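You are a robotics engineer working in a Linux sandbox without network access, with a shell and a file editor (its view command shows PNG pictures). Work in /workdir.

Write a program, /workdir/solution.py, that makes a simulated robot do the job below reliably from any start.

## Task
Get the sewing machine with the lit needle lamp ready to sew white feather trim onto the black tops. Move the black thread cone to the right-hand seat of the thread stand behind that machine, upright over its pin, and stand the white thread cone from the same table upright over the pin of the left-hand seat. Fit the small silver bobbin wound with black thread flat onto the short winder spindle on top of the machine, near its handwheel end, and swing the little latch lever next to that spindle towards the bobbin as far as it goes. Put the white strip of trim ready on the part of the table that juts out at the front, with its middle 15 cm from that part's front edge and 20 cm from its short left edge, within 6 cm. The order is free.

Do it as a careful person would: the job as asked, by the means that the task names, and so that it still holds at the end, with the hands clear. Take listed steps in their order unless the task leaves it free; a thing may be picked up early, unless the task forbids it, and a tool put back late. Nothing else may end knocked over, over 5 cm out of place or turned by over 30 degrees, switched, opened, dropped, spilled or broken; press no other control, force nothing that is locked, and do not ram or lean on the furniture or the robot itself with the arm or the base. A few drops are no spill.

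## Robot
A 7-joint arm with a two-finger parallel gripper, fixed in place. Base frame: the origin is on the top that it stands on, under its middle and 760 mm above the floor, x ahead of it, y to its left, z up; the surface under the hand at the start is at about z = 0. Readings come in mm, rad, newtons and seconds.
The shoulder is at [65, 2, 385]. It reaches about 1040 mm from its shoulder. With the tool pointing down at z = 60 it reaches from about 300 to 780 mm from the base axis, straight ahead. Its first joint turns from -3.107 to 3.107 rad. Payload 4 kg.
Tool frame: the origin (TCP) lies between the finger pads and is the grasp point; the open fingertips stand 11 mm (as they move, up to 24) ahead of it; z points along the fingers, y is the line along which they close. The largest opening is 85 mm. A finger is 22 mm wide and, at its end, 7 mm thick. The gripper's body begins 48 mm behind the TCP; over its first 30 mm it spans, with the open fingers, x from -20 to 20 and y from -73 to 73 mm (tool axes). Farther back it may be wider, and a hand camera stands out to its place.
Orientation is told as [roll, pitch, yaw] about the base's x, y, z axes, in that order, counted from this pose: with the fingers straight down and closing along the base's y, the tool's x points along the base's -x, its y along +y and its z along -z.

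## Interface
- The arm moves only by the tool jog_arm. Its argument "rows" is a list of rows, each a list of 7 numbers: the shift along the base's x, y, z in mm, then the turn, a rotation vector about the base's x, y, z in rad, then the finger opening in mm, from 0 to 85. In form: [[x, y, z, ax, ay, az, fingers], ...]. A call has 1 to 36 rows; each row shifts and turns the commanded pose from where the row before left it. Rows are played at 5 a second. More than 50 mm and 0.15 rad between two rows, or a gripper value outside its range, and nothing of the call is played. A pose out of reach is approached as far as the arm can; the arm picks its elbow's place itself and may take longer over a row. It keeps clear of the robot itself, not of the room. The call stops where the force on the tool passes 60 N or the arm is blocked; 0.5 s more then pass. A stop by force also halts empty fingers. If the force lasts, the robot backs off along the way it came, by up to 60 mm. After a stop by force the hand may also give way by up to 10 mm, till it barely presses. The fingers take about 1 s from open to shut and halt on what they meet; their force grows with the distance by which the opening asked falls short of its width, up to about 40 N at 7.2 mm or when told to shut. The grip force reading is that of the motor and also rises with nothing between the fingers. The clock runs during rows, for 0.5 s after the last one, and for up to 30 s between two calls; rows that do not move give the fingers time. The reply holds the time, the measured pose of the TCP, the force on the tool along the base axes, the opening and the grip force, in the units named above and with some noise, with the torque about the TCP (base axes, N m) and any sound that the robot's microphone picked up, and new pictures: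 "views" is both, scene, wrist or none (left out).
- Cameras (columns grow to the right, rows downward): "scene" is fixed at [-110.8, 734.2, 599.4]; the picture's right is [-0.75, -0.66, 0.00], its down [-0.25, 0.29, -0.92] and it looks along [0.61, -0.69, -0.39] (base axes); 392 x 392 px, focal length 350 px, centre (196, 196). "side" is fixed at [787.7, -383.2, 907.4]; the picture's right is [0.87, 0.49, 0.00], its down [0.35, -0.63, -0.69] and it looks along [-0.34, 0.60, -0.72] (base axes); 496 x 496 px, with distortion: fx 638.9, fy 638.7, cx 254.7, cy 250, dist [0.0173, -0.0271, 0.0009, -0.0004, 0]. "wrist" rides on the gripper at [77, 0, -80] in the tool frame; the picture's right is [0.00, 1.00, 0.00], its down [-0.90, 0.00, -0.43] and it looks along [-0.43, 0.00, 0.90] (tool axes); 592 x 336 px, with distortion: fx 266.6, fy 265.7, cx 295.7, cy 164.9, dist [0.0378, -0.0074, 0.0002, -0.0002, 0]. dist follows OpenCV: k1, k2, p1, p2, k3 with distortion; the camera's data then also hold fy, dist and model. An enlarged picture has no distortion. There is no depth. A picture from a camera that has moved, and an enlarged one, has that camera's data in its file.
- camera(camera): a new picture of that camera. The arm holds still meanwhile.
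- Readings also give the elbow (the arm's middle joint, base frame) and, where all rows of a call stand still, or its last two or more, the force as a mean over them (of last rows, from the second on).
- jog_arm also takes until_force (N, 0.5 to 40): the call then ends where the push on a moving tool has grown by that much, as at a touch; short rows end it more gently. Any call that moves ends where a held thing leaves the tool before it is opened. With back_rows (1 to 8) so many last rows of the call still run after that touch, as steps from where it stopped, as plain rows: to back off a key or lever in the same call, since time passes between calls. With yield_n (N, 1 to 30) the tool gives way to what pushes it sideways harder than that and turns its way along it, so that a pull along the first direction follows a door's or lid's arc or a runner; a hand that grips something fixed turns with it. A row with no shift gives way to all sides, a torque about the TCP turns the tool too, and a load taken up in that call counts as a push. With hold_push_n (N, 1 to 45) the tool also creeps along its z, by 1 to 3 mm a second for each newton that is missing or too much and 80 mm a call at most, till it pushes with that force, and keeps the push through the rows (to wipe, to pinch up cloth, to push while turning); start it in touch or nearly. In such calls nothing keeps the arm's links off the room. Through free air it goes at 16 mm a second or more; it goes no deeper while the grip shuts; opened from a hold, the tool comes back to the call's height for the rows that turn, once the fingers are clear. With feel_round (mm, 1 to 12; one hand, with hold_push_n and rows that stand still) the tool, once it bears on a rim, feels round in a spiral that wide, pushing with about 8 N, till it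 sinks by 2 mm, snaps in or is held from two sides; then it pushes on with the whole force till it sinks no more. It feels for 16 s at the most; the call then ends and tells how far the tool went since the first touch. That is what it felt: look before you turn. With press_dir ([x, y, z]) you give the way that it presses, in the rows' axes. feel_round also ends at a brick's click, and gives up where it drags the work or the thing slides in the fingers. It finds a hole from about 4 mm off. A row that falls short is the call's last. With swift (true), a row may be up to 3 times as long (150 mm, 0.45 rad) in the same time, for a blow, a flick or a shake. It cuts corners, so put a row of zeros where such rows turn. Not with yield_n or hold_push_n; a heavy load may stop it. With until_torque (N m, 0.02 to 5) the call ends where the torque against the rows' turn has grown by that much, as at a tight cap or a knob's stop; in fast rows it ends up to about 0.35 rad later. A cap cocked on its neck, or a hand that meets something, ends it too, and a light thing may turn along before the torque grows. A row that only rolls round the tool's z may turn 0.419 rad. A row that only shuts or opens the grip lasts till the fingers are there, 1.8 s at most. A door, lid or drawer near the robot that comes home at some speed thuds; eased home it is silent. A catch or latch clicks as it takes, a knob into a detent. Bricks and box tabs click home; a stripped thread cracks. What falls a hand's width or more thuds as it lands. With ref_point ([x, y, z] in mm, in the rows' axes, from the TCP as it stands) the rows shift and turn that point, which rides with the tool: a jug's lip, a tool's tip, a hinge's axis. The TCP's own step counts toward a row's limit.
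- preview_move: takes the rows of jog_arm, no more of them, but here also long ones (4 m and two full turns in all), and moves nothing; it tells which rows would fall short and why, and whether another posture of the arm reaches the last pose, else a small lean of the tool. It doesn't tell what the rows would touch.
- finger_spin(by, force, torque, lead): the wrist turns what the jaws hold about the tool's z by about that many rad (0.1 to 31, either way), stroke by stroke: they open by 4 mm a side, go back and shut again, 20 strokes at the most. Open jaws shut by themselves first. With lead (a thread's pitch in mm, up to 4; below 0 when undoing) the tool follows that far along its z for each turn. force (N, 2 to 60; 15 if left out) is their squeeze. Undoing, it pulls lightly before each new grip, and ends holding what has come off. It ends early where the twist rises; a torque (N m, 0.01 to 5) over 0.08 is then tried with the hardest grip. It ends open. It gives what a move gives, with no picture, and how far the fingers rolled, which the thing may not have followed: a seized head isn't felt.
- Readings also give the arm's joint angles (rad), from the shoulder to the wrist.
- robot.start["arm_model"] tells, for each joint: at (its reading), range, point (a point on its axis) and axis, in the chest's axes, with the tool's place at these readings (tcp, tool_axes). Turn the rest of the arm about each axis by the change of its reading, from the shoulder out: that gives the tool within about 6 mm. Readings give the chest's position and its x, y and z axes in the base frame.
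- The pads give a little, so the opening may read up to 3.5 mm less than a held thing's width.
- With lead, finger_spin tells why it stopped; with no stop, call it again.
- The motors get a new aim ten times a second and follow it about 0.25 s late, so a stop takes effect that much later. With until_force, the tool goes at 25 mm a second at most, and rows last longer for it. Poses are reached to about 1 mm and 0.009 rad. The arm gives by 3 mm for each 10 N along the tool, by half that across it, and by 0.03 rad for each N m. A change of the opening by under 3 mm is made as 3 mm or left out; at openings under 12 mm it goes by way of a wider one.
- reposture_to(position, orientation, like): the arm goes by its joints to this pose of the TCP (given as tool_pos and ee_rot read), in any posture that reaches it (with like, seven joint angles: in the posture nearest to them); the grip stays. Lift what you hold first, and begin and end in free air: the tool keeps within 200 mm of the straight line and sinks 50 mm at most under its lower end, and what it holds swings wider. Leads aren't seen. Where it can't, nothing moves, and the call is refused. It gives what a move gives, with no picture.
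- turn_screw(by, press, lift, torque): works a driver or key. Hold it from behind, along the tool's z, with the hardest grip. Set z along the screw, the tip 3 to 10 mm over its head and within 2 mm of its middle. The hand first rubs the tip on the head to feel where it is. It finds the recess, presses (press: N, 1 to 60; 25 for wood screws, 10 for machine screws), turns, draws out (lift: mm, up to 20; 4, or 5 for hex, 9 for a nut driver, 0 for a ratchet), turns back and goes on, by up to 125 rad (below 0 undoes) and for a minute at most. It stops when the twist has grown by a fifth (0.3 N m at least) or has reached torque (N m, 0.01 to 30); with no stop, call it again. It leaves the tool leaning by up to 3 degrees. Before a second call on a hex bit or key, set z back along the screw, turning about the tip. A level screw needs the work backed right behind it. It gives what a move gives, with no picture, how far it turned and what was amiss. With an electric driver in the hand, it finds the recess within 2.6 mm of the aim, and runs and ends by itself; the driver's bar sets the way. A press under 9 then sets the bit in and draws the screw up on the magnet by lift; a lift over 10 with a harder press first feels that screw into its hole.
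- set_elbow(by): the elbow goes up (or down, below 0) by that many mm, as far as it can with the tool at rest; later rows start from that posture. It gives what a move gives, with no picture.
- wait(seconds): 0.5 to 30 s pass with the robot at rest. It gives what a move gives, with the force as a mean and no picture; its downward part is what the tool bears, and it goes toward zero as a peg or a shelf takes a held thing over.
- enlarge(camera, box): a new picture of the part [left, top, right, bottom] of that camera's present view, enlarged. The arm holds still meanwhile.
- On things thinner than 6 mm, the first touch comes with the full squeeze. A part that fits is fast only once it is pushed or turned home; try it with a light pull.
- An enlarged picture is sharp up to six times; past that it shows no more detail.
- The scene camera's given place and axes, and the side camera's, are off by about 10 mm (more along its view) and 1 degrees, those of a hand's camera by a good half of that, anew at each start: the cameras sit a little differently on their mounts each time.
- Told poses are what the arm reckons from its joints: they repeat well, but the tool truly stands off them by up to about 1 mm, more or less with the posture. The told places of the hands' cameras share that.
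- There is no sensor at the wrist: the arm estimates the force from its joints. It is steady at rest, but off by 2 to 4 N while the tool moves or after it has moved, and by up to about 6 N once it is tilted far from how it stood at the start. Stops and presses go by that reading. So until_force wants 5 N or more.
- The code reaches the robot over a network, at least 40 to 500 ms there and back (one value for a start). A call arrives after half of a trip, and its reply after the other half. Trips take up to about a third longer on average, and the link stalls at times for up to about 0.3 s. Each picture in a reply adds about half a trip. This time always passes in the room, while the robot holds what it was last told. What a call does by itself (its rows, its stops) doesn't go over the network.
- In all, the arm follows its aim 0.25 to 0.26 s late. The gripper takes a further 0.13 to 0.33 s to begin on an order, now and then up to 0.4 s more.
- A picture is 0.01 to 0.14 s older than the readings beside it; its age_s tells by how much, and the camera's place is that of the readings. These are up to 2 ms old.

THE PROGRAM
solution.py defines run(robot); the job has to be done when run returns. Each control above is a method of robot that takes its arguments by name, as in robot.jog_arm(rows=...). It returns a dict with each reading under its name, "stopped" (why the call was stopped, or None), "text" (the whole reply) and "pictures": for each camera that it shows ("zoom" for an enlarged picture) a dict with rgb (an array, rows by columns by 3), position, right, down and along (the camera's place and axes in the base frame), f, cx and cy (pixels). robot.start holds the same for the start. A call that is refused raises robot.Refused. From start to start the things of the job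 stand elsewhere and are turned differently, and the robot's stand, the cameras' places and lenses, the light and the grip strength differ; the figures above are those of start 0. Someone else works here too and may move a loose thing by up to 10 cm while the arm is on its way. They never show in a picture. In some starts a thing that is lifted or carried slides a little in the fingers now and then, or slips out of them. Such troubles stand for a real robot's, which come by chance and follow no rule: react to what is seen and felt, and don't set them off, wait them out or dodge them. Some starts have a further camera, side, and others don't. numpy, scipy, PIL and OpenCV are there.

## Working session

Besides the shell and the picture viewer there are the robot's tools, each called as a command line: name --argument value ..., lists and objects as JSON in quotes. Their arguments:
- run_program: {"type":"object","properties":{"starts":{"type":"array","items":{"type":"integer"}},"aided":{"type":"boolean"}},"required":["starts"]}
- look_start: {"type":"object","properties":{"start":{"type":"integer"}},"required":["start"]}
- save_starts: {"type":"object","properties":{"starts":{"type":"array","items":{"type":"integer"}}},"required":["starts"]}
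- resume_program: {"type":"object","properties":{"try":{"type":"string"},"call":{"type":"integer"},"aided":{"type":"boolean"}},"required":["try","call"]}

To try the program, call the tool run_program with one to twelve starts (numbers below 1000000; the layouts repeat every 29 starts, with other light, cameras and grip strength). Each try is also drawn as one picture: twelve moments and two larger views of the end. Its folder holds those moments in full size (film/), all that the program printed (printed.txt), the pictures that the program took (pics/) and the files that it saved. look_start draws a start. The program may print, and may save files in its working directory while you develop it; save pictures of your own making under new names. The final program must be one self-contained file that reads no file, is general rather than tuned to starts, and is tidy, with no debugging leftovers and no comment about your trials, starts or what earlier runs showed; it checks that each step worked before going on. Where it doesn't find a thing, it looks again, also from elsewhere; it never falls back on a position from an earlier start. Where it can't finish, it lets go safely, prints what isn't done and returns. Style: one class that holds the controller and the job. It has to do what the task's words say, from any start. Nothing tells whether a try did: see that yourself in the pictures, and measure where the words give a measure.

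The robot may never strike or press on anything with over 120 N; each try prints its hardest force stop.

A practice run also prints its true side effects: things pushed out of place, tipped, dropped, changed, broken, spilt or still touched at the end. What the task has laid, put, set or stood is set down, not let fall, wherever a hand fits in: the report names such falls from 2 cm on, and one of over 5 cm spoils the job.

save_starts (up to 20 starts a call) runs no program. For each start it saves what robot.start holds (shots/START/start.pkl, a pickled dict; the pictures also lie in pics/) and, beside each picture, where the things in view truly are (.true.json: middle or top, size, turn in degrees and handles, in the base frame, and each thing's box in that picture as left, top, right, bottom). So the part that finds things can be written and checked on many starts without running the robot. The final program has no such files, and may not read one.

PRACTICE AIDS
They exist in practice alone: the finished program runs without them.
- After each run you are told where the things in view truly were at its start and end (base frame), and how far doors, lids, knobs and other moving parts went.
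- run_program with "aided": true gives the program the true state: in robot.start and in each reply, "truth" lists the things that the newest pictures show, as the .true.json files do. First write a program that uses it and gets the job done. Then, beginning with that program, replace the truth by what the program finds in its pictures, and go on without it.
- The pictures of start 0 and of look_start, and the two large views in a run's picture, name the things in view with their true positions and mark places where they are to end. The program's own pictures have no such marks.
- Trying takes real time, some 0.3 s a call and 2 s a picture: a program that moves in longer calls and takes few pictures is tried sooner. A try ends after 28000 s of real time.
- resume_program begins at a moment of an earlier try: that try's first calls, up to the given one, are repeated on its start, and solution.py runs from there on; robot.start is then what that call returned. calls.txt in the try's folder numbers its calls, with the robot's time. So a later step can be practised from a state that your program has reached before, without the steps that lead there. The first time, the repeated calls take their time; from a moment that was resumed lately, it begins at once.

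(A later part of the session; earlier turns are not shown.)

```bash
cd /workdir; cat src/a_head.py src/b_move.py src/c_geom.py
```

```text
"""Gets the sewing machine ready: two thread cones, the bobbin, its latch and the trim.

Lengths are in mm, angles in degrees unless they are named otherwise, and places
in the robot's base frame. Everything is found with the camera on the hand.
"""
import itertools
from types import SimpleNamespace

import cv2
import numpy as np
from scipy.optimize import least_squares
from scipy.spatial.transform import Rotation

UP = np.array([0.0, 0.0, 1.0])
FLAT = np.array([1.0, 1.0, 0.0])

# The robot.
FINGERS_DOWN = np.diag([-1.0, 1.0, -1.0])
LENS_ON_TOOL = np.array([77.0, 0.0, -80.0])
LENS_AXES = np.array([[0.0, 1.0, 0.0], [-0.902, 0.0, -0.431], [-0.431, 0.0, 0.902]]).T
SHOULDER = np.array([65.0, 2.0, 385.0])
WRIST_BEHIND_TCP = 310.0
WRIST_REACH = (305.0, 712.0)
LAST_JOINT_GAP = 12.0        # the last joint cannot bring the tool's yaw this near to the arm's own
WIDE_OPEN = 85.0
MOUNT_SPREAD = np.array([5.0, 5.0, 9.0, 0.008, 0.008, 0.008])
HOME, HOME_YAW = np.array([390.0, 240.0, 520.0]), -45.0
HOME_JOINTS = [0.6, 0.1, 0.0, 1.4, 0.0, 1.6, 1.8]
TRAVEL_HEIGHT = 340.0
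TURNING_PLACE = np.array([450.0, 260.0, 390.0])      # every yaw is in reach here

# The things of the job.
CONE_HEIGHT, CONE_FOOT_RADIUS = 115.0, 34.0
CONE_TAPER = 0.2             # mm of width for each mm of height
TUBE_RADIUS, TUBE_HEIGHT = 13.5, 110.5      # the green tube's end, and its middle's height over the cone's foot
SEAT_RADIUS, SEAT_PIN_HEIGHT = 52.0, 70.0
BOBBIN_RADIUS, BOBBIN_HEIGHT, BOBBIN_HOLE_RADIUS = 10.5, 9.0, 3.13
WINDER_RADIUS, SPINDLE_HEIGHT = 12.9, 11.0
LATCH_LENGTH, LATCH_WIDTH = 42.0, 6.5
TRIM_WIDTH = 30.0

# How they are handled.
CONE_LEAN, CONE_OPENING, CONE_GRIP_HEIGHT, CONE_CLEARANCE = 30.0, 82.0, 77.0, 150.0
POLE_DETOUR = 100.0          # cones pass this far in front of the seats, clear of the stand's pole
BOBBIN_LEAN, BOBBIN_OPENING = 12.0, 36.0
TRIM_OPENING = 30.0
# Views of the winder: yaw from the arm's own, lean, distance, and angle above the lens's axis.
WINDER_VIEWS = ((-70, 5, 210, 12), (-20, 22, 190, 24), (-110, -15, 290, 5), (-180, -38, 220, -8),
                (-240, -10, 190, 10), (-330, 12, 190, 20))


def unit(vector):
    return vector / np.linalg.norm(vector, axis=-1, keepdims=True)


def heading(yaw):
    """The level unit vector (or vectors) at this yaw."""
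    yaw = np.radians(yaw)
    return np.stack([np.cos(yaw), np.sin(yaw), np.zeros_like(yaw)], -1)


def yaw_of(vector):
    return float(np.degrees(np.arctan2(vector[1], vector[0])))


def wrapped(angle, period=360.0):
    return (angle + period / 2) % period - period / 2


def level_distance(a, b):
    return float(np.linalg.norm((a - b)[:2]))


def attitude(yaw, lean=0.0):
    """The tool's axes with the fingers down, leaning so that they point towards yaw."""
    return Rotation.from_euler("ZY", [yaw, -lean], degrees=True).as_matrix() @ FINGERS_DOWN


class Job:
    """Holds the controller and does the job.

    A step that goes wrong raises RuntimeError; it is then begun again with a fresh look.
    """

    def __init__(self, robot):
        self.robot = robot
        self.held = None             # the opening with which a thing was gripped, while it is in the hand
        self.mount = np.zeros(6)     # shift and turn of the hand camera from its told pose, in its own axes
        self.read(robot.start)
        self.opening = WIDE_OPEN     # the opening asked for
        self.yaw, self.lean = self.angles[0], -self.angles[1]      # the attitude asked for
        lens = robot.start["pictures"]["wrist"]
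        self.focal, self.centre = lens["f"], np.array([lens["cx"], lens["cy"]])
        self.frame = np.array(lens["rgb"].shape[1::-1], float)
        self.corner = self.back = self.left = None    # the jutting part's front left corner, and the table's axes
        self.facing = None           # the yaw that faces the table's back
        self.winder = None           # the middle of the winder's disc
        self.latch_at_rest = None    # the yaw of the latch before it is swung
        self.seats = {}
        self.last_seen = {}

    # ------------------------------------------------------------------ moving

    def read(self, reply):
        """Takes in the readings of a reply, and notices a thing that has left the hand."""
        self.tcp = np.array(reply["tool_pos"], float)
        self.axes = Rotation.from_euler("xyz", reply["ee_rot"]).as_matrix() @ FINGERS_DOWN
        self.angles = np.degrees(reply["ee_rot"][::-1])
        joint_yaw = yaw_of(self.tcp) + np.degrees(reply["joint angles"][6]) - 180
        self.angles[0] = joint_yaw + wrapped(self.angles[0] - joint_yaw)
        self.width = max(float(reply["gripper_width"]), 0.0)
        self.stopped = reply.get("stopped")
        if self.held is not None and (self.width < 0.4 * self.held or "left the tool" in (self.stopped or "")):
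            self.held = None
            raise RuntimeError("it slipped out of the fingers")

    def tip_length(self, opening=None):
        """How far the fingertips stand ahead of the TCP."""
        opening = self.width if opening is None else opening
        return 24.0 - 13.0 * (min(opening, WIDE_OPEN) / WIDE_OPEN) ** 2.6

    @staticmethod
    def in_reach(position, yaw, lean):
        wrist = position - WRIST_BEHIND_TCP * attitude(yaw, lean)[:, 2]
        return (WRIST_REACH[0] < np.linalg.norm(wrist - SHOULDER) < WRIST_REACH[1]
                and abs(wrapped(yaw - yaw_of(wrist))) > LAST_JOINT_GAP)

    def jog(self, position, yaw=None, lean=None, step=45.0, **options):
        """Goes straight to a pose, turning the way that the last joint's range allows."""
        if yaw is not None:
            self.yaw = yaw_of(position) - 180 + wrapped(yaw - yaw_of(position) + 180)
        if lean is not None:
            self.lean = lean
        while True:
            shift, turn = position - self.tcp, np.array([self.yaw, -self.lean, 0.0]) - self.angles
            count = int(max(1, np.ceil(np.linalg.norm(shift) / step), np.ceil(np.linalg.norm(turn) / 7)))
            frames = Rotation.from_euler("ZYX", self.angles + np.arange(count + 1)[:, None] * turn / count, degrees=True)
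            rows = [[*(shift / count).tolist(), *roll.tolist(), self.opening]
                    for roll in (frames[1:] * frames[:-1].inv()).as_rotvec()[:36]]
            begun = self.tcp, self.angles
            self.read(self.robot.jog_arm(rows=rows, **options))
            stuck = np.linalg.norm(self.tcp - begun[0]) + np.linalg.norm(self.angles - begun[1]) < 10
            if count <= 36 or self.stopped or stuck:
                return

    def move(self, position, yaw=None, lean=None, step=45.0):
        """Goes straight to a pose through free air."""
        self.jog(position, yaw, lean, step)
        if self.stopped or np.linalg.norm(self.tcp - position) > 12:
            raise RuntimeError(f"the hand did not get to {np.round(position)} ({self.stopped or 'out of reach'})")

    def travel(self, position, yaw, lean):
        """Goes to a pose by a way that stays above the things on the table and above the machine."""
        turn = yaw_of(position) - 180 + wrapped(yaw - yaw_of(position) + 180) - self.angles[0]
        far = level_distance(self.tcp, position) > 130 or abs(turn) > 45
        height = TRAVEL_HEIGHT if far else min(max(self.tcp[2], position[2]), TRAVEL_HEIGHT)
        if self.tcp[2] < height - 30:
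            self.jog(self.tcp * FLAT + UP * height)
        if abs(turn) > 100:
            self.jog(TURNING_PLACE, self.angles[0] + turn / 2, 0.0)
        if position[2] < height - 30:
            self.jog(position * FLAT + UP * height, yaw, lean)
        self.move(position, yaw, lean)

    def touch(self, position, force=6.0, step=3.0):
        """Goes slowly towards a place and tells whether it met something on the way."""
        self.jog(position, step=step, until_force=force)
        return bool(self.stopped)

    def fingers(self, opening):
        self.opening = float(opening)
        self.read(self.robot.jog_arm(rows=[[0, 0, 0, 0, 0, 0, self.opening]] * 2))

    def grasp(self, least, most):
        """Shuts the fingers on a thing whose width lies in this range."""
        self.fingers(0)
        if not least <= self.width <= most:
            raise RuntimeError(f"the fingers shut to {self.width:.0f} mm")
        self.held = self.width

    def release(self, opening):
        self.held = None
        self.fingers(opening)

    def brush(self, openings):
        """Opens or shuts the fingers while their tips stay lightly on the table."""
        self.opening = float(openings[-1])
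        self.read(self.robot.jog_arm(rows=[[0, 0, 0, 0, 0, 0, float(opening)] for opening in openings],
                                     hold_push_n=4, press_dir=[0, 0, -1]))

    def take_posture(self):
        """Brings the arm into the elbow-up posture from which all of the work is reached."""
        shift = HOME - self.tcp
        count = int(np.linalg.norm(shift) / 45) + 1
        self.read(self.robot.jog_arm(rows=[[*(shift / count).tolist(), 0, 0, 0, self.opening]] * count))
        self.read(self.robot.reposture_to(position=HOME.tolist(), orientation=[0, 0, float(np.radians(HOME_YAW))],
                                          like=HOME_JOINTS))
        self.yaw, self.lean = HOME_YAW, 0.0

    # ------------------------------------------------------------------ looking

    def look(self):
        return self.as_view(self.robot.camera(camera="wrist")["pictures"]["wrist"])

    def look_closely(self, target, half):
        """An enlarged picture that shows at least half mm to each side of target."""
        lens = SimpleNamespace(origin=self.tcp + self.axes @ LENS_ON_TOOL, axes=self.axes @ LENS_AXES,
                               focal=self.focal, centre=self.centre)
        rows = half * self.focal / np.linalg.norm(target - lens.origin)
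        size = self.frame / 2 * np.clip(2 * rows / self.frame[1], 1 / 6, 0.9)
        middle = np.clip(self.project(lens, target), size, self.frame - size)
        box = [int(round(edge)) for edge in (*(middle - size), *(middle + size))]
        return self.as_view(self.robot.enlarge(camera="wrist", box=box)["pictures"]["zoom"])

    def viewpoint(self, target, yaw, lean, distance, above=5.0, aside=0.0):
        """The TCP's place from which target shows so far away, so many degrees above and beside the lens's axis."""
        sight = unit(np.array([np.tan(np.radians(aside)), -np.tan(np.radians(above)), 1.0]))
        return target - attitude(yaw, lean) @ (LENS_ON_TOOL + LENS_AXES @ sight * distance)

    def look_from(self, position, yaw, lean):
        self.travel(position, yaw, lean)
        return self.look()

    def look_down_on(self, spot, shifts=(-60, 60)):
        """Wide views of the table round spot, from high up and from places apart along the table."""
        views = []
        for shift in shifts:
            position = spot * FLAT + self.left * shift + self.back * 20 + UP * 400
            for lean in (-15, 0, 15, -30):
                if self.in_reach(position, self.facing, lean):
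                    views.append(self.look_from(position, self.facing, lean))
                    break
        return views

    # ------------------------------------------------------------------ pictures and their geometry

    def as_view(self, picture):
        """A hand camera's picture without distortion, with a mask of what the fingers leave free."""
        focal = np.array([picture["f"], picture.get("fy", picture["f"])], float)
        centre = np.array([picture["cx"], picture["cy"]], float)
        rgb = np.asarray(picture["rgb"], np.float32)
        free = np.ones(rgb.shape[:2], np.float32)
        if "dist" in picture:
            lens = np.array([[focal[0], 0, centre[0]], [0, focal[1], centre[1]], [0, 0, 1]])
            rgb, free = (cv2.undistort(a, lens, np.asarray(picture["dist"], float)) for a in (rgb, free))
        for side in (-1, 1):
            inner = self.width / 2 - 1
            corners = np.array([[x, side * (inner + y), z] for x in (-14, 14) for y, z in
                                ((0, self.tip_length() + 3), (16, self.tip_length() + 3), (0, -30), (48, -30))])
            seen = (corners - LENS_ON_TOOL) @ LENS_AXES
            outline = cv2.convexHull((seen[:, :2] / seen[:, 2:] * focal + centre).astype(np.int32))
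            cv2.fillConvexPoly(free, outline, 0)
        axes = Rotation.from_matrix(np.array([picture[k] for k in ("right", "down", "along")], float).T)
        return SimpleNamespace(rgb=rgb, grey=rgb.mean(2), free=free, focal=focal, centre=centre,
                               origin=np.array(picture["position"], float), axes=axes.as_matrix())

    def lens_pose(self, view, mount=None):
        """Place and axes of the camera, corrected by how it truly sits on its mount."""
        mount = self.mount if mount is None else mount
        return view.origin + view.axes @ mount[:3], view.axes @ Rotation.from_rotvec(mount[3:]).as_matrix()

    def project(self, view, points):
        origin, axes = self.lens_pose(view)
        seen = (points - origin) @ axes
        return seen[..., :2] / np.maximum(seen[..., 2:], 1.0) * view.focal + view.centre

    def ray(self, view, pixels, mount=None):
        origin, axes = self.lens_pose(view, mount)
        flat = (np.asarray(pixels, float) - view.centre) / view.focal
        return origin, unit(np.concatenate([flat, np.ones_like(flat[..., :1])], -1) @ axes.T)

    def on_level(self, view, pixels, height):
        """Where the rays through these pixels meet the level plane at this height."""
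        origin, along = self.ray(view, pixels)
        return origin + along * (height - origin[2]) / np.minimum(along[..., 2:], -1e-3)

    def triangulate(self, sightings):
        """The point nearest to the rays of (view, pixel) pairs, and by how much they miss it at most."""
        rays = [self.ray(view, pixel) for view, pixel in sightings]
        across = [np.eye(3) - np.outer(along, along) for _, along in rays]
        point = np.linalg.lstsq(sum(across), sum(m @ origin for m, (origin, _) in zip(across, rays)), rcond=None)[0]
        return point, max(np.linalg.norm(m @ (point - origin)) for m, (origin, _) in zip(across, rays))

    def sample(self, view, points, layer=None):
        """A layer of the view (grey, if none is given) at a 2-D array of points, and which of them show."""
        pixels = self.project(view, points).astype(np.float32)
        values = cv2.remap(view.grey if layer is None else layer, pixels, None, cv2.INTER_LINEAR,
                           borderMode=cv2.BORDER_REPLICATE)
        return values, cv2.remap(view.free, pixels, None, cv2.INTER_LINEAR) > 0.99

    @staticmethod
    def grid(centre, half, pitch):
        """A level square of points round centre; columns go along x and rows along y."""
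        steps = np.arange(-half, half + pitch / 2, pitch)
        x, y = np.meshgrid(steps, steps)
        return np.asarray(centre, float) + np.stack([x, y, np.zeros_like(x)], -1)

    def ring_map(self, view, points, pitch, radii):
        """For each point of a grid, how well the edges round it follow circles of these radii (up to 1)."""
        grey, shows = self.sample(view, points)
        grey = cv2.GaussianBlur(np.log(grey + 15), (0, 0), 0.8)
        gx, gy = (cv2.Sobel(grey, cv2.CV_32F, *order) / 8 for order in ((1, 0), (0, 1)))
        weight = cv2.erode(shows.astype(np.float32), np.ones((5, 5))) / (gx * gx + gy * gy + 0.012 ** 2)
        half = int(max(radii) / pitch) + 3
        x, y = np.meshgrid(*[np.arange(-half, half + 1.0)] * 2)
        ring = sum(np.exp(-(np.hypot(x, y) - radius / pitch) ** 2) for radius in radii)
        ring, turn = ring / ring.sum(), 2 * np.arctan2(y, x)
        return (cv2.filter2D((gx * gx - gy * gy) * weight, -1, ring * np.cos(turn), borderType=cv2.BORDER_CONSTANT)
                + cv2.filter2D(2 * gx * gy * weight, -1, ring * np.sin(turn), borderType=cv2.BORDER_CONSTANT))

    def sweep_for_rings(self, views, centre, half, pitch, heights, radii, count):
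        """The level rings that all views agree on best, as (score, centre) pairs, best first."""
        points = self.grid(centre * FLAT, half, pitch)
        scores = np.array([np.min([self.ring_map(view, points + UP * height, pitch, radii) for view in views], 0)
                           for height in heights])
        best, level = scores.max(0), scores.argmax(0)
        found = []
        for _ in range(count):
            row, column = np.unravel_index(best.argmax(), best.shape)
            found.append((float(best[row, column]), points[row, column] + UP * heights[level[row, column]]))
            cv2.circle(best, (int(column), int(row)), int(1.5 * max(radii) / pitch), -1.0, -1)
        return found

    def fit_circle(self, view, centre, radius, slack, outward=0, contrast=0.05):
        """Fits a level circle to the edges within slack of the given one.

        outward is 1 where it must get brighter outwards, -1 where darker and 0 for either.
        Gives the centre (at the given height), the radius and the share of the rim that was seen.
        """
        spokes = heading(np.arange(0.0, 360.0, 5.0))
        pixel = np.linalg.norm(centre - view.origin) / view.focal[0]
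        reach = np.arange(max(radius - slack, 0.3 * radius), radius + slack, pixel / 2)
        grey, shows = self.sample(view, centre + spokes[:, None] * reach[:, None])
        grey = cv2.GaussianBlur(np.sqrt(grey / 128), (0, 0), sigmaX=2.0, sigmaY=0.01)
        slope = np.gradient(grey, axis=1) * 6
        slope = (slope * outward if outward else np.abs(slope)) * shows
        middle = slope[:, 1:-1]
        spoke, step = np.nonzero((middle > contrast) & (middle >= slope[:, :-2]) & (middle > slope[:, 2:])
                                 & shows[:, :-2] & shows[:, 2:])
        if len(spoke) < 12:
            return centre, radius, 0.0
        before, peak, after = (slope[spoke, step + k] for k in range(3))
        distance = reach[step + 1] + pixel / 4 * (before - after) / (before - 2 * peak + after)
        edges = spokes[spoke, :2] * distance[:, None]
        tolerance = max(0.7 * pixel, 0.022 * radius)
        shifts = self.grid(np.zeros(3), slack, max(tolerance, slack / 20)).reshape(-1, 3)[:, :2]
        distances = np.linalg.norm(edges - shifts[:, None], axis=2)
        sizes = radius * np.array([0.94, 0.97, 1.0, 1.03, 1.06])
        votes = np.array([np.exp(-((distances - size) / (2 * tolerance)) ** 2) @ np.minimum(peak, 4 * contrast)
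                          for size in sizes])
        size, shift = np.unravel_index(votes.argmax(), votes.shape)
        fit = least_squares(lambda c: np.append(np.linalg.norm(edges - c[:2], axis=1) - c[2], 0.2 * (c[2] - radius)),
                            [*shifts[shift], sizes[size]], loss="arctan", f_scale=tolerance)
        agreeing = np.unique(spoke[np.abs(fit.fun[:-1]) < 1.5 * tolerance])
        return centre + [*fit.x[:2], 0], float(fit.x[2]), len(agreeing) / len(spokes)
```

```bash
cd /workdir; cat src/d_see.py
```

```text
    # ------------------------------------------------------------------ what the pictures show

    def table_in(self, view):
        """The table's yaw and the front left corner of its jutting part, or None."""
        pitch = 2.5
        points = self.grid(view.origin * FLAT, 650, pitch)
        grey, shows = self.sample(view, points)
        dark = (grey < 0.55 * np.percentile(grey[shows], 75)) & shows
        floor = cv2.morphologyEx(dark.astype(np.uint8), cv2.MORPH_OPEN, np.ones((15, 15)))
        rim = (cv2.dilate(floor, np.ones((3, 3))) > floor) & ~dark & (cv2.erode(shows.astype(np.uint8), np.ones((7, 7))) > 0)
        smooth = cv2.GaussianBlur(floor.astype(np.float32), (0, 0), 2.5)
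        inward = -np.stack([cv2.Sobel(smooth, cv2.CV_32F, 1, 0), cv2.Sobel(smooth, cv2.CV_32F, 0, 1), 0 * smooth], -1)
        spots, inward = points[rim], unit(inward[rim] + 1e-9)

        def longest_line(spots, inward, normal):
            spots = spots[inward @ normal > 0.95]
            offsets = spots @ normal
            return max((spots[np.abs(offsets - offset) < 6] for offset in offsets[::4]), key=len, default=spots)

        front = max((longest_line(spots, inward, heading(yaw)) for yaw in np.arange(-135.0, 45.0, 1.5)), key=len)
        if len(front) * pitch < 350:
            return None
        back = np.linalg.svd((front - front.mean(0))[:, :2], full_matrices=False)[2][1]
        back = np.append(back, 0) * np.sign(back @ (view.origin - front.mean(0))[:2])
        left, depth = np.cross(UP, back), (spots - front.mean(0)) @ back
        jutting = (depth > 15) & (depth < 130) & (np.abs(spots @ left - (front @ left).max()) < 60)
        side = longest_line(spots[jutting], inward[jutting], -left)
        if len(side) * pitch < 60:
            return None
        return yaw_of(back), back * (front @ back).mean() + left * (side @ left).mean()

    def tubes_in(self, view):
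        """The green card tubes that stick out of thread cones: the pixel and the width of each."""
        red, green, blue = cv2.GaussianBlur(view.rgb, (0, 0), 0.7).transpose(2, 0, 1)
        mask = ((green > 1.35 * red + 3) & (green > 1.15 * blue + 2)).astype(np.uint8)
        blocked = cv2.dilate((view.free < 0.99).astype(np.uint8), np.ones((3, 3)), borderValue=1,
                             borderType=cv2.BORDER_CONSTANT)
        tubes = []
        for outline in cv2.findContours(cv2.morphologyEx(mask, cv2.MORPH_CLOSE, np.ones((3, 3))),
                                        cv2.RETR_EXTERNAL, cv2.CHAIN_APPROX_NONE)[0]:
            moments = cv2.moments(cv2.convexHull(outline))
            if moments["m00"] > 25 and not blocked[outline[:, 0, 1], outline[:, 0, 0]].any():
                pixel = np.array([moments["m10"], moments["m01"]]) / moments["m00"]
                rays = self.ray(view, outline[:, 0])[1]
                tubes.append(SimpleNamespace(pixel=pixel, angle=np.linalg.norm(rays[:, None] - rays, axis=2).max()))
        return tubes

    def colour_of(self, views, top):
        """The colour of the thread on an upright cone with its tube at top."""
        shades = []
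        for view in views:
            around = heading(yaw_of(view.origin - top) + np.arange(-40.0, 41.0, 10.0))
            depths = np.arange(10.0, 50.0, 5.0)[:, None, None]
            rgb, shows = self.sample(view, top - UP * depths + around * (19 + 0.12 * depths), view.rgb)
            shades.extend(rgb[shows] / np.percentile(view.grey, 70))
        if not shades:
            return None
        shade = np.median(shades, 0)
        if shade.max() < 0.3:
            return "black"
        return "white" if shade.min() > 0.7 * shade.max() else "coloured"

    def cones_in(self, views):
        """The cones whose tubes show in two views: the tube's middle and the thread's colour."""
        cones = []
        for first, second in itertools.combinations(views, 2):
            for a, b in itertools.product(self.tubes_in(first), self.tubes_in(second)):
                tube, miss = self.triangulate([(first, a.pixel), (second, b.pixel)])
                widths = np.array([a.angle, b.angle]) * np.linalg.norm(tube - [first.origin, second.origin], axis=1)
                if miss < 4 and np.all(np.abs(widths / (2 * TUBE_RADIUS) - 1) < 0.25):
                    cones.append(SimpleNamespace(tube=tube, colour=self.colour_of([first, second], tube)))
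        return cones

    def dark_spots_in(self, view, height):
        """Dark spots no larger than a bobbin on a bright surface, darkest first."""
        grey = cv2.GaussianBlur(view.grey, (0, 0), 0.8)
        size = int(1.2 * 2 * BOBBIN_RADIUS * view.focal[0] / (view.origin[2] - height)) | 1
        around = cv2.morphologyEx(grey, cv2.MORPH_CLOSE, np.ones((size, size)))
        depth = (around - grey) / np.percentile(view.grey, 70) * view.free
        count, labels, boxes, _ = cv2.connectedComponentsWithStats((depth > 0.15).astype(np.uint8))
        spots = []
        for label in range(1, count):
            if boxes[label, 2:4].max() <= 1.6 * size:
                rows, columns = np.nonzero(labels == label)
                weights = depth[rows, columns]
                pixel = np.array([columns @ weights, rows @ weights]) / weights.sum()
                spots.append((weights.max(), self.on_level(view, pixel, height)))
        return [spot for _, spot in sorted(spots, key=lambda entry: -entry[0])
                if 0 < (spot - self.corner) @ self.back and level_distance(spot, view.origin) < 280]

    def bobbin_in(self, view, guess, slack):
        """The middle of the top face of a bobbin that lies flat near guess, or None."""
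        pitch = max(0.2, np.linalg.norm(guess - view.origin) / view.focal[0])
        points = self.grid(guess, slack + BOBBIN_RADIUS, pitch)
        scores = np.max([self.ring_map(view, points, pitch, [BOBBIN_HOLE_RADIUS * k]) for k in (0.9, 1, 1.1)], 0)
        hole = points[np.unravel_index(scores.argmax(), scores.shape)]
        hole, radius, share = self.fit_circle(view, hole, BOBBIN_HOLE_RADIUS, 1.2, outward=1, contrast=0.015)
        scale = radius / BOBBIN_HOLE_RADIUS
        rim, _, rim_share = self.fit_circle(view, hole, BOBBIN_RADIUS * scale, 1.0, contrast=0.006)
        if share < 0.6 or rim_share < 0.35 or level_distance(rim, hole) > 1.2:
            return None
        origin = self.lens_pose(view)[0]
        return origin + (hole - origin) / scale

    def latch_in(self, view):
        """The dark bar next to the winder: its free end, which points to the front, and its direction; or None."""
        pitch = 0.5
        points = self.grid(self.winder + UP * SPINDLE_HEIGHT, 65, pitch)
        grey, shows = self.sample(view, points)
        shade = np.where(shows, np.clip(grey / np.median(grey[shows]), 0.5, 1.0), 1.0).astype(np.float32)
        near = np.abs(np.linalg.norm(points - points.mean((0, 1)), axis=2) - 30) < 15
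        offsets = self.grid(np.zeros(3), LATCH_LENGTH / 2 + 6, pitch)
        bars = []
        for way in heading(self.facing + 180 + np.arange(-50.0, 51.0)):
            beyond = np.maximum(np.abs(offsets @ way) - LATCH_LENGTH / 2,
                                np.abs(offsets @ np.cross(UP, way)) - LATCH_WIDTH / 2)
            bar, margin = beyond < 0, (beyond > 0.5) & (beyond < 3.5)
            contrast = cv2.filter2D(shade, -1, margin / margin.sum() - bar / bar.sum()) * near
            middle = points[np.unravel_index(contrast.argmax(), contrast.shape)]
            bars.append((contrast.max(), middle + way * LATCH_LENGTH / 2, way))
        contrast, end, way = max(bars, key=lambda bar: bar[0])
        return (end, way) if contrast > 0.12 else None

    def trim_in(self, views):
        """The white strip on the table: its middle, its yaw there and its ends; or None."""
        pitch = 2.0
        points = self.grid(self.on_table(330, 200), 520, pitch)
        gains = []
        for view in views:
            rgb, shows = self.sample(view, points, view.rgb)
            blue = cv2.GaussianBlur(rgb[..., 2], (0, 0), 1.0)
            ground = cv2.morphologyEx(blue, cv2.MORPH_OPEN, cv2.getStructuringElement(cv2.MORPH_ELLIPSE, (27, 27)))
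            table = cv2.medianBlur(np.clip(blue, 0, 255).astype(np.uint8), 51)
            ground = np.maximum(np.maximum(ground, table), 0.7 * np.percentile(view.rgb[..., 2], 70))
            gains.append(np.where(shows, blue / ground, np.nan))
        gain = np.nan_to_num(np.fmin.reduce(gains)) * ((points - self.corner) @ self.back > -20)
        white = cv2.morphologyEx((gain > 1.08).astype(np.uint8), cv2.MORPH_OPEN, np.ones((5, 5)))
        count, labels = cv2.connectedComponents(cv2.dilate(white, np.ones((11, 11))))
        strips = []
        for label in range(1, count):
            part = (labels == label) & (white > 0)
            spots = points[part]
            middle = spots.mean(0)
            way = np.linalg.svd(spots - middle, full_matrices=False)[2][0]
            along = (spots - middle) @ way
            length = np.ptp(along)
            if 110 < length < 300 and 0.65 < len(spots) * pitch ** 2 / length / TRIM_WIDTH < 1.5:
                near = spots[np.abs(along) < 35]
                ends = [spots[along < along.min() + 10].mean(0), spots[along > along.max() - 10].mean(0)]
                strips.append(SimpleNamespace(middle=near.mean(0), yaw=yaw_of(way), ends=ends, length=length,
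                                              whiteness=float(np.median(gain[part]))))
        return max(strips, key=lambda strip: strip.length * (strip.whiteness - 1), default=None)

    def on_table(self, from_left, from_front, height=0.0):
        """The point so far from the jutting part's left edge and from its front edge."""
        return self.corner - self.left * from_left + self.back * from_front + UP * height
```

```bash
cd /workdir; cat src/e_job.py src/z_run.py
```

```text
    # ------------------------------------------------------------------ the workplace

    def find_table(self):
        for shift, yaw in (((0, 0, 0), HOME_YAW), ((40, 90, 30), HOME_YAW), ((-60, 60, 30), HOME_YAW - 30),
                           ((60, -60, 30), HOME_YAW + 20)):
            table = self.table_in(self.look_from(HOME + shift, yaw, -20))
            if table:
                self.facing, self.corner = table
                self.back = heading(self.facing)
                self.left = np.cross(UP, self.back)
                return True
        return False

    def find_winder(self):
        """Finds the bright disc in its dark ring on top of the machine."""
        for from_left, from_front in ((250, 340), (170, 300), (330, 300)):
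            views = [self.look_from(self.on_table(from_left + shift, from_front + shift / 2, 470), self.facing, -3)
                     for shift in (-55, 55)]
            for score, guess in self.sweep_for_rings(views, self.on_table(from_left - 50, from_front + 20), 240, 1.2,
                                                     np.arange(150.0, 320.0, 6.0), (WINDER_RADIUS, 15), 2):
                if score > 0.45 and self.calibrate_on_winder(guess):
                    return True
        return False

    def calibrate_on_winder(self, guess):
        """Looks at the winder from all round; that gives both its place and the camera's true place on the hand."""
        self.mount, self.winder = np.zeros(6), guess
        sightings = []
        for turn, lean, distance, above in WINDER_VIEWS:
            yaw = yaw_of(guess) + turn
            position = self.viewpoint(self.winder, yaw, lean, distance, above)
            if not self.in_reach(position, yaw, lean):
                continue
            self.move(position, yaw, lean)
            view = self.look_closely(self.winder, 32)
            centre, radius, share = self.fit_circle(view, self.winder, WINDER_RADIUS, 14, outward=-1, contrast=0.1)
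            if share > 0.5:
                span = np.linalg.norm(centre - self.lens_pose(view)[0]) * WINDER_RADIUS / radius
                sightings.append((view, self.project(view, centre), span))
                miss = self.adjust_mount(sightings)
            elif not sightings:
                return False
        return len(sightings) >= 4 and miss < 2.0

    def adjust_mount(self, sightings):
        """Fits the mount and the winder's place to (view, pixel, distance) sightings; gives the worst miss."""
        def misses(values):
            terms = [0.4 * values[:6] / MOUNT_SPREAD]
            for view, pixel, span in sightings:
                origin, along = self.ray(view, pixel, values[:6])
                offset = values[6:] - origin
                terms += [offset - along * (offset @ along), [0.1 * (offset @ along - span)]]
            return np.concatenate(terms)

        fit = least_squares(misses, np.append(self.mount, self.winder), x_scale="jac", loss="soft_l1", f_scale=0.6)
        self.mount, self.winder = fit.x[:6], fit.x[6:]
        return np.linalg.norm(fit.fun[6:].reshape(-1, 4), axis=1).max()

    def look_at_stand(self, shifts=(-150, -250)):
        """Wide views of what stands behind the machine's handwheel end."""
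        return [self.look_from(self.winder + self.left * shift + self.back * 80 + UP * 260, self.facing, 25)
                for shift in shifts]

    def seat_in(self, views, guess):
        """The middle of an empty seat's top near guess, or None."""
        fits = [(view, self.fit_circle(view, guess, SEAT_RADIUS, 12, contrast=0.02)) for view in views]
        sightings = [(view, self.project(view, centre)) for view, (centre, _, share) in fits if share > 0.65]
        if len(sightings) < 2:
            return None
        seat, miss = self.triangulate(sightings)
        return seat if miss < 3 and np.linalg.norm(seat - guess) < 25 else None

    def find_seats(self):
        """Finds the thread stand's two seats: two discs side by side."""
        for shifts in ((-150, -250), (-100, -200), (-210, -310)):
            views = self.look_at_stand(shifts)
            rings = self.sweep_for_rings(views, self.winder + self.back * 220 + self.left * np.mean(shifts), 260, 2.5,
                                         np.arange(150.0, 380.0, 6.0), (SEAT_RADIUS,), 3)
            seats = [guess for score, guess in rings if score > 0.42]
            for pair in itertools.combinations(seats, 2):
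                if abs(pair[0][2] - pair[1][2]) < 15 and 2 * SEAT_RADIUS < level_distance(*pair) < 260:
                    self.seats = dict(zip(("right", "left"), sorted(pair, key=lambda seat: seat @ self.left)))
                    self.last_seen["black"] = self.seats["left"] + UP * TUBE_HEIGHT
                    return True
        return False

    def table_spots(self, first=None):
        """Places to search on the table, beginning with the one given."""
        spots = [self.on_table(*spot) for spot in ((280, 130), (480, 260), (450, 430), (80, 150), (650, 430))]
        return spots if first is None else [first * FLAT] + spots

    # ------------------------------------------------------------------ the cones

    def look_at_cone(self, tube, colour):
        """Looks at a cone from the front with the hand held as it is for gripping it; gives its tube, or None."""
        self.opening = CONE_OPENING
        views = [self.look_from(self.viewpoint(tube, self.facing, CONE_LEAN, 200, 0, aside), self.facing, CONE_LEAN)
                 for aside in (-11, 11)]
        cones = [cone.tube for cone in self.cones_in(views) if cone.colour == colour]
        return min(cones, key=lambda other: np.linalg.norm(other - tube), default=None)

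    def find_cone(self, colour):
        """The tube of the upright cone of this colour, as seen from close by, or None."""
        def guesses():
            if colour in self.last_seen:
                yield self.last_seen[colour]
            for spot in self.table_spots(self.last_seen.get(colour)):
                yield from (cone.tube for cone in self.cones_in(self.look_down_on(spot)) if cone.colour == colour)
            yield from (cone.tube for cone in self.cones_in(self.look_at_stand()) if cone.colour == colour)

        for guess in guesses():
            tube = self.look_at_cone(guess, colour) if guess[2] > 0.8 * TUBE_HEIGHT else None
            if tube is not None:
                self.last_seen[colour] = tube
                return tube
        return None

    def is_seated(self, tube, side):
        offset = tube - UP * TUBE_HEIGHT - self.seats[side]
        return np.linalg.norm(offset[:2]) < 14 and abs(offset[2]) < 8

    def measure_seat(self, side):
        """Looks at an empty seat with the hand held as it is for setting a cone down."""
        seat = self.seats[side]
        views = [self.look_from(seat + UP * 180 - self.back * 80 + self.left * shift, self.facing, 20)
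                 for shift in (-45, 45)]
        if any(self.is_seated(cone.tube, side) for cone in self.cones_in(views)):
            raise RuntimeError(f"the {side} seat is not free")
        seat = self.seat_in(views, seat)
        if seat is not None:
            self.seats[side] = seat

    def pick_cone(self, tube):
        """Grips an upright cone; gives the place of its foot."""
        foot = tube - UP * TUBE_HEIGHT
        self.move(foot + UP * CONE_CLEARANCE, self.facing, CONE_LEAN)
        view = self.look()
        if not any(level_distance(self.on_level(view, seen.pixel, tube[2]), tube) < 7 for seen in self.tubes_in(view)):
            raise RuntimeError("the cone is no longer where it was")
        if self.touch(foot + UP * CONE_GRIP_HEIGHT, force=8, step=5):
            raise RuntimeError("the fingers met something on the way down")
        self.grasp(45, 64)
        return foot

    def hang(self):
        """How far the held cone's foot is below the TCP: as it slides, the fingers close in on its taper."""
        return CONE_GRIP_HEIGHT + max(self.held - self.width, 0) / CONE_TAPER

    def seat_cone(self, colour, side):
        tube = self.find_cone(colour)
        if tube is None:
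            raise RuntimeError("it is not to be seen")
        if self.is_seated(tube, side):
            return True
        foot, seat = self.pick_cone(tube), self.seats[side]
        clear = SEAT_PIN_HEIGHT + 25
        self.move(foot * FLAT + UP * (seat[2] + clear + CONE_GRIP_HEIGHT), step=30)
        if foot[2] > CONE_HEIGHT:
            self.move(self.tcp - self.back * POLE_DETOUR)
        for spot in (seat - self.back * POLE_DETOUR, seat):
            self.move(spot + UP * (clear + self.hang()))
        for miss in (0, -9 * self.back, 9 * self.back, 9 * self.left, -9 * self.left):
            self.move(seat + miss + UP * (SEAT_PIN_HEIGHT + 12 + self.hang()))
            if self.touch(seat + miss + UP * (self.hang() - 15), step=4) and self.tcp[2] - self.hang() < seat[2] + 9:
                break
            self.move(self.tcp * FLAT + UP * (seat[2] + clear + self.hang()))
        else:
            self.move(self.tcp - self.back * POLE_DETOUR)
            raise RuntimeError("it does not go over the pin")
        self.release(CONE_OPENING - 4)
        self.last_seen[colour] = seat + UP * TUBE_HEIGHT
        self.move(self.tcp * FLAT + UP * (seat[2] + CONE_CLEARANCE), step=25)
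        tube = self.look_at_cone(self.last_seen[colour], colour)
        return tube is not None and self.is_seated(tube, side)

    def seat_black_cone(self):
        self.measure_free_seat("black", "right")
        return self.seat_cone("black", "right")

    def seat_white_cone(self):
        self.measure_free_seat("white", "left")
        return self.seat_cone("white", "left")

    def measure_free_seat(self, colour, side):
        if colour not in self.last_seen or not self.is_seated(self.last_seen[colour], side):
            self.measure_seat(side)

    # ------------------------------------------------------------------ the bobbin and its latch

    def find_bobbin(self):
        """The middle of the bobbin's top face, or None."""
        self.opening = WIDE_OPEN
        for spot in self.table_spots(self.last_seen.get("bobbin")):
            for view in self.look_down_on(spot, shifts=(0,)):
                for guess in self.dark_spots_in(view, BOBBIN_HEIGHT)[:8]:
                    top = self.bobbin_in(self.look_closely(guess, 30), guess, 12)
                    if top is not None:
                        self.last_seen["bobbin"] = top = self.dropped_to(top, view, BOBBIN_HEIGHT)
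                        return top
        return None

    def dropped_to(self, point, view, height):
        return self.on_level(view, self.project(view, point), height)

    def pick_bobbin(self, top):
        """Grips the bobbin by its rim; gives the middle of its underside in the tool's axes."""
        yaw, lean = self.facing, BOBBIN_LEAN
        fingers = attitude(yaw, lean)[:, 2] * self.tip_length(BOBBIN_OPENING)
        self.opening = BOBBIN_OPENING
        self.travel(top * FLAT - fingers + UP * 60, yaw, lean)
        for clearance in (60, 18):
            self.move(top * FLAT - fingers + UP * clearance)
            top = self.bobbin_in(self.look_closely(top, 24), top, 12)
            if top is None:
                raise RuntimeError("the bobbin is no longer where it was")
            self.last_seen["bobbin"] = top
        self.move(top * FLAT - fingers + UP * 16)
        if not self.touch(top * FLAT - fingers - UP * 6, step=2) or (self.tcp + fingers)[2] > 7:
            raise RuntimeError("the fingers did not come down on the table beside the bobbin")
        self.move(self.tcp + UP * 2)
        self.grasp(17, 24)
        return self.axes.T @ (top * FLAT - self.tcp)

    def bobbin_in_hand(self, grip):
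        """Looks at the held bobbin; gives the middle of its underside in the tool's axes."""
        guess = self.tcp + self.axes @ grip + UP * BOBBIN_HEIGHT
        top = self.bobbin_in(self.look_closely(guess, 16), guess, 7)
        return grip if top is None else self.axes.T @ (top - UP * BOBBIN_HEIGHT - self.tcp)

    def bobbin_is_fitted(self):
        """Whether a bobbin's flange shows flat round the spindle, at its height over the winder's disc."""
        yaw, lean = self.facing + 90, BOBBIN_LEAN
        top = self.winder + UP * BOBBIN_HEIGHT
        self.travel(self.viewpoint(top, yaw, lean, 160), yaw, lean)
        centre, radius, share = self.fit_circle(self.look_closely(top, 24), top, BOBBIN_RADIUS, 3, contrast=0.01)
        return share > 0.5 and level_distance(centre, top) < 2.5 and abs(radius - BOBBIN_RADIUS) < 0.5

    def fit_bobbin(self):
        if "fitted" in self.last_seen and self.bobbin_is_fitted():
            return True
        top = self.find_bobbin()
        if top is None:
            raise RuntimeError("it is not to be seen")
        grip = self.pick_bobbin(top)
        yaw = self.facing + 90
        self.move(self.tcp + UP * 25)
        self.move(self.on_table(260, 130, self.tcp[2]))
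        self.move(self.on_table(400, 130, self.tcp[2]), self.facing - 90)
        self.move(self.tcp, self.facing - 225)
        self.move(self.tcp * FLAT + UP * (self.winder[2] + 90))
        self.move(self.winder + UP * 60 - attitude(yaw, BOBBIN_LEAN) @ grip, yaw)
        self.move(self.winder + UP * (SPINDLE_HEIGHT + 14) - self.axes @ grip)
        grip = self.bobbin_in_hand(grip)

        def height():
            return (self.tcp + self.axes @ grip - self.winder)[2]

        for miss in (0, 3 * self.back, -3 * self.back, 3 * self.left, -3 * self.left):
            self.move(self.winder + miss + UP * (SPINDLE_HEIGHT + 7) - self.axes @ grip)
            self.touch(self.winder + miss - UP * 6 - self.axes @ grip, step=2)
            if height() > SPINDLE_HEIGHT / 2:
                self.read(self.robot.jog_arm(rows=[[0] * 7] * 5, hold_push_n=8, feel_round=3, press_dir=[0, 0, -1]))
            if height() < SPINDLE_HEIGHT / 2:
                break
            self.move(self.tcp + UP * 10)
            grip = self.bobbin_in_hand(grip)
        else:
            raise RuntimeError("it does not go onto the spindle")
        self.release(BOBBIN_OPENING - 4)
        self.last_seen["fitted"] = self.winder
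        self.move(self.tcp + UP * 50)
        return self.bobbin_is_fitted()

    def find_latch(self):
        self.opening = WIDE_OPEN
        for turn, lean in ((-200, -30), (-135, -20), (-270, 0)):
            yaw = yaw_of(self.winder) + turn
            position = self.viewpoint(self.winder, yaw, lean, 200, 25.5 + lean)
            if self.in_reach(position, yaw, lean):
                self.travel(position, yaw, lean)
                latch = self.latch_in(self.look_closely(self.winder, 55))
                if latch:
                    return latch
        raise RuntimeError("it is not to be seen")

    def swing_latch(self):
        end, way = self.find_latch()
        if self.latch_at_rest is None:
            self.latch_at_rest = yaw_of(way)
        push = np.cross(UP, way) * np.sign(np.cross(UP, way) @ (self.winder - end))
        yaw, lean = yaw_of(push) + 3, BOBBIN_LEAN
        start = (end - way * 7 - push * 22) * FLAT + UP * (self.winder[2] + 33)
        self.fingers(0)
        self.travel(start + UP * 45, yaw, lean)
        if self.touch(start, force=8):
            raise RuntimeError("the fingers met something beside the latch")
        stopped = self.touch(start + push * 28 - way * 4, force=20, step=1.5)
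        self.move(self.tcp - push * 6)
        self.move(self.tcp + UP * 50)
        return stopped and abs(wrapped(yaw_of(self.find_latch()[1]) - self.latch_at_rest)) > 20

    # ------------------------------------------------------------------ the trim

    def find_trim(self):
        for spot in self.table_spots(self.last_seen.get("trim", self.on_table(430, 150))):
            views = self.look_down_on(spot)
            strip = self.trim_in(views) if views else None
            if strip:
                self.last_seen["trim"] = strip.middle
                return strip
        raise RuntimeError("it is not to be seen")

    def lay_trim(self):
        goal = self.on_table(200, 150)
        strip = self.find_trim()
        if level_distance(strip.middle, goal) < 25:
            return True
        fingers = self.tip_length(TRIM_OPENING)
        outward = heading(strip.yaw + 90) * np.sign(heading(strip.yaw + 90) @ strip.middle)
        yaw = yaw_of(-outward)
        lean = next((lean for lean in (10, 16, 22, 28, 34, 0, -12)
                     if self.in_reach(strip.middle - attitude(yaw, lean)[:, 2] * fingers, yaw, lean - 4)), 22)

        def tips_at(spot, yaw, lean):
            return spot - attitude(yaw, lean)[:, 2] * fingers

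        self.travel(tips_at(strip.middle + UP * 150, yaw, lean), yaw, lean)
        self.fingers(TRIM_OPENING)
        self.move(tips_at(strip.middle + UP * 18, yaw, lean))
        if not self.touch(tips_at(strip.middle - UP * 5, yaw, lean), step=2):
            raise RuntimeError("the fingers did not come down on the trim")
        self.brush((TRIM_OPENING, 20, 10, 0, 0))
        if self.width < 0.8:
            raise RuntimeError("the fingers caught nothing")
        self.held = self.width
        height = UP * (self.tcp[2] - tips_at(0, yaw, lean)[2] + 8)
        self.move(self.tcp + UP * 8)
        turning = self.on_table(300, 150)
        self.move(tips_at(strip.middle + unit(turning - strip.middle) * 60 - self.back * 20 + height, yaw, lean), step=15)
        self.move(tips_at(turning + height, yaw, 0), lean=0, step=15)
        self.move(tips_at(goal + height, self.facing, 0), self.facing, step=15)
        self.touch(self.tcp - UP * 20, step=2)
        self.held = None
        self.brush((0, 15, 30, 45, 45))
        self.last_seen["trim"] = goal
        self.move(self.tcp + UP * 60)
        self.fingers(WIDE_OPEN)
        return level_distance(self.find_trim().middle, goal) < 25

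    # ------------------------------------------------------------------ the whole job

    def clear_hand(self):
        """Sets down what the hand still holds, opens it and lifts it away."""
        self.held = None
        self.yaw, self.lean = self.angles[0], -self.angles[1]
        self.fingers(min(self.width + 12, WIDE_OPEN))
        self.jog(self.tcp + UP * 80, step=25)
        self.fingers(WIDE_OPEN)

    def attempt(self, name, step, tries=4):
        for _ in range(tries):
            try:
                if step():
                    return True
                print(f"{name}: not yet as it should be")
            except (RuntimeError, self.robot.Refused) as trouble:
                print(f"{name}: {trouble}")
                self.clear_hand()
        return False

    def run(self):
        self.take_posture()
        for name, step in (("the table", self.find_table), ("the winder", self.find_winder),
                           ("the thread stand", self.find_seats)):
            if not self.attempt(f"finding {name}", step, 2):
                print(f"Nothing is done: {name} was not found.")
                return
        steps = (("the black cone", self.seat_black_cone), ("the white cone", self.seat_white_cone),
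                 ("the bobbin", self.fit_bobbin), ("the latch", self.swing_latch), ("the trim", self.lay_trim))
        undone = [name for name, step in steps if not self.attempt(name, step)]
        print("Not done: " + ", ".join(undone) + "." if undone else "The machine is ready.")


def run(robot):
    Job(robot).run()
```

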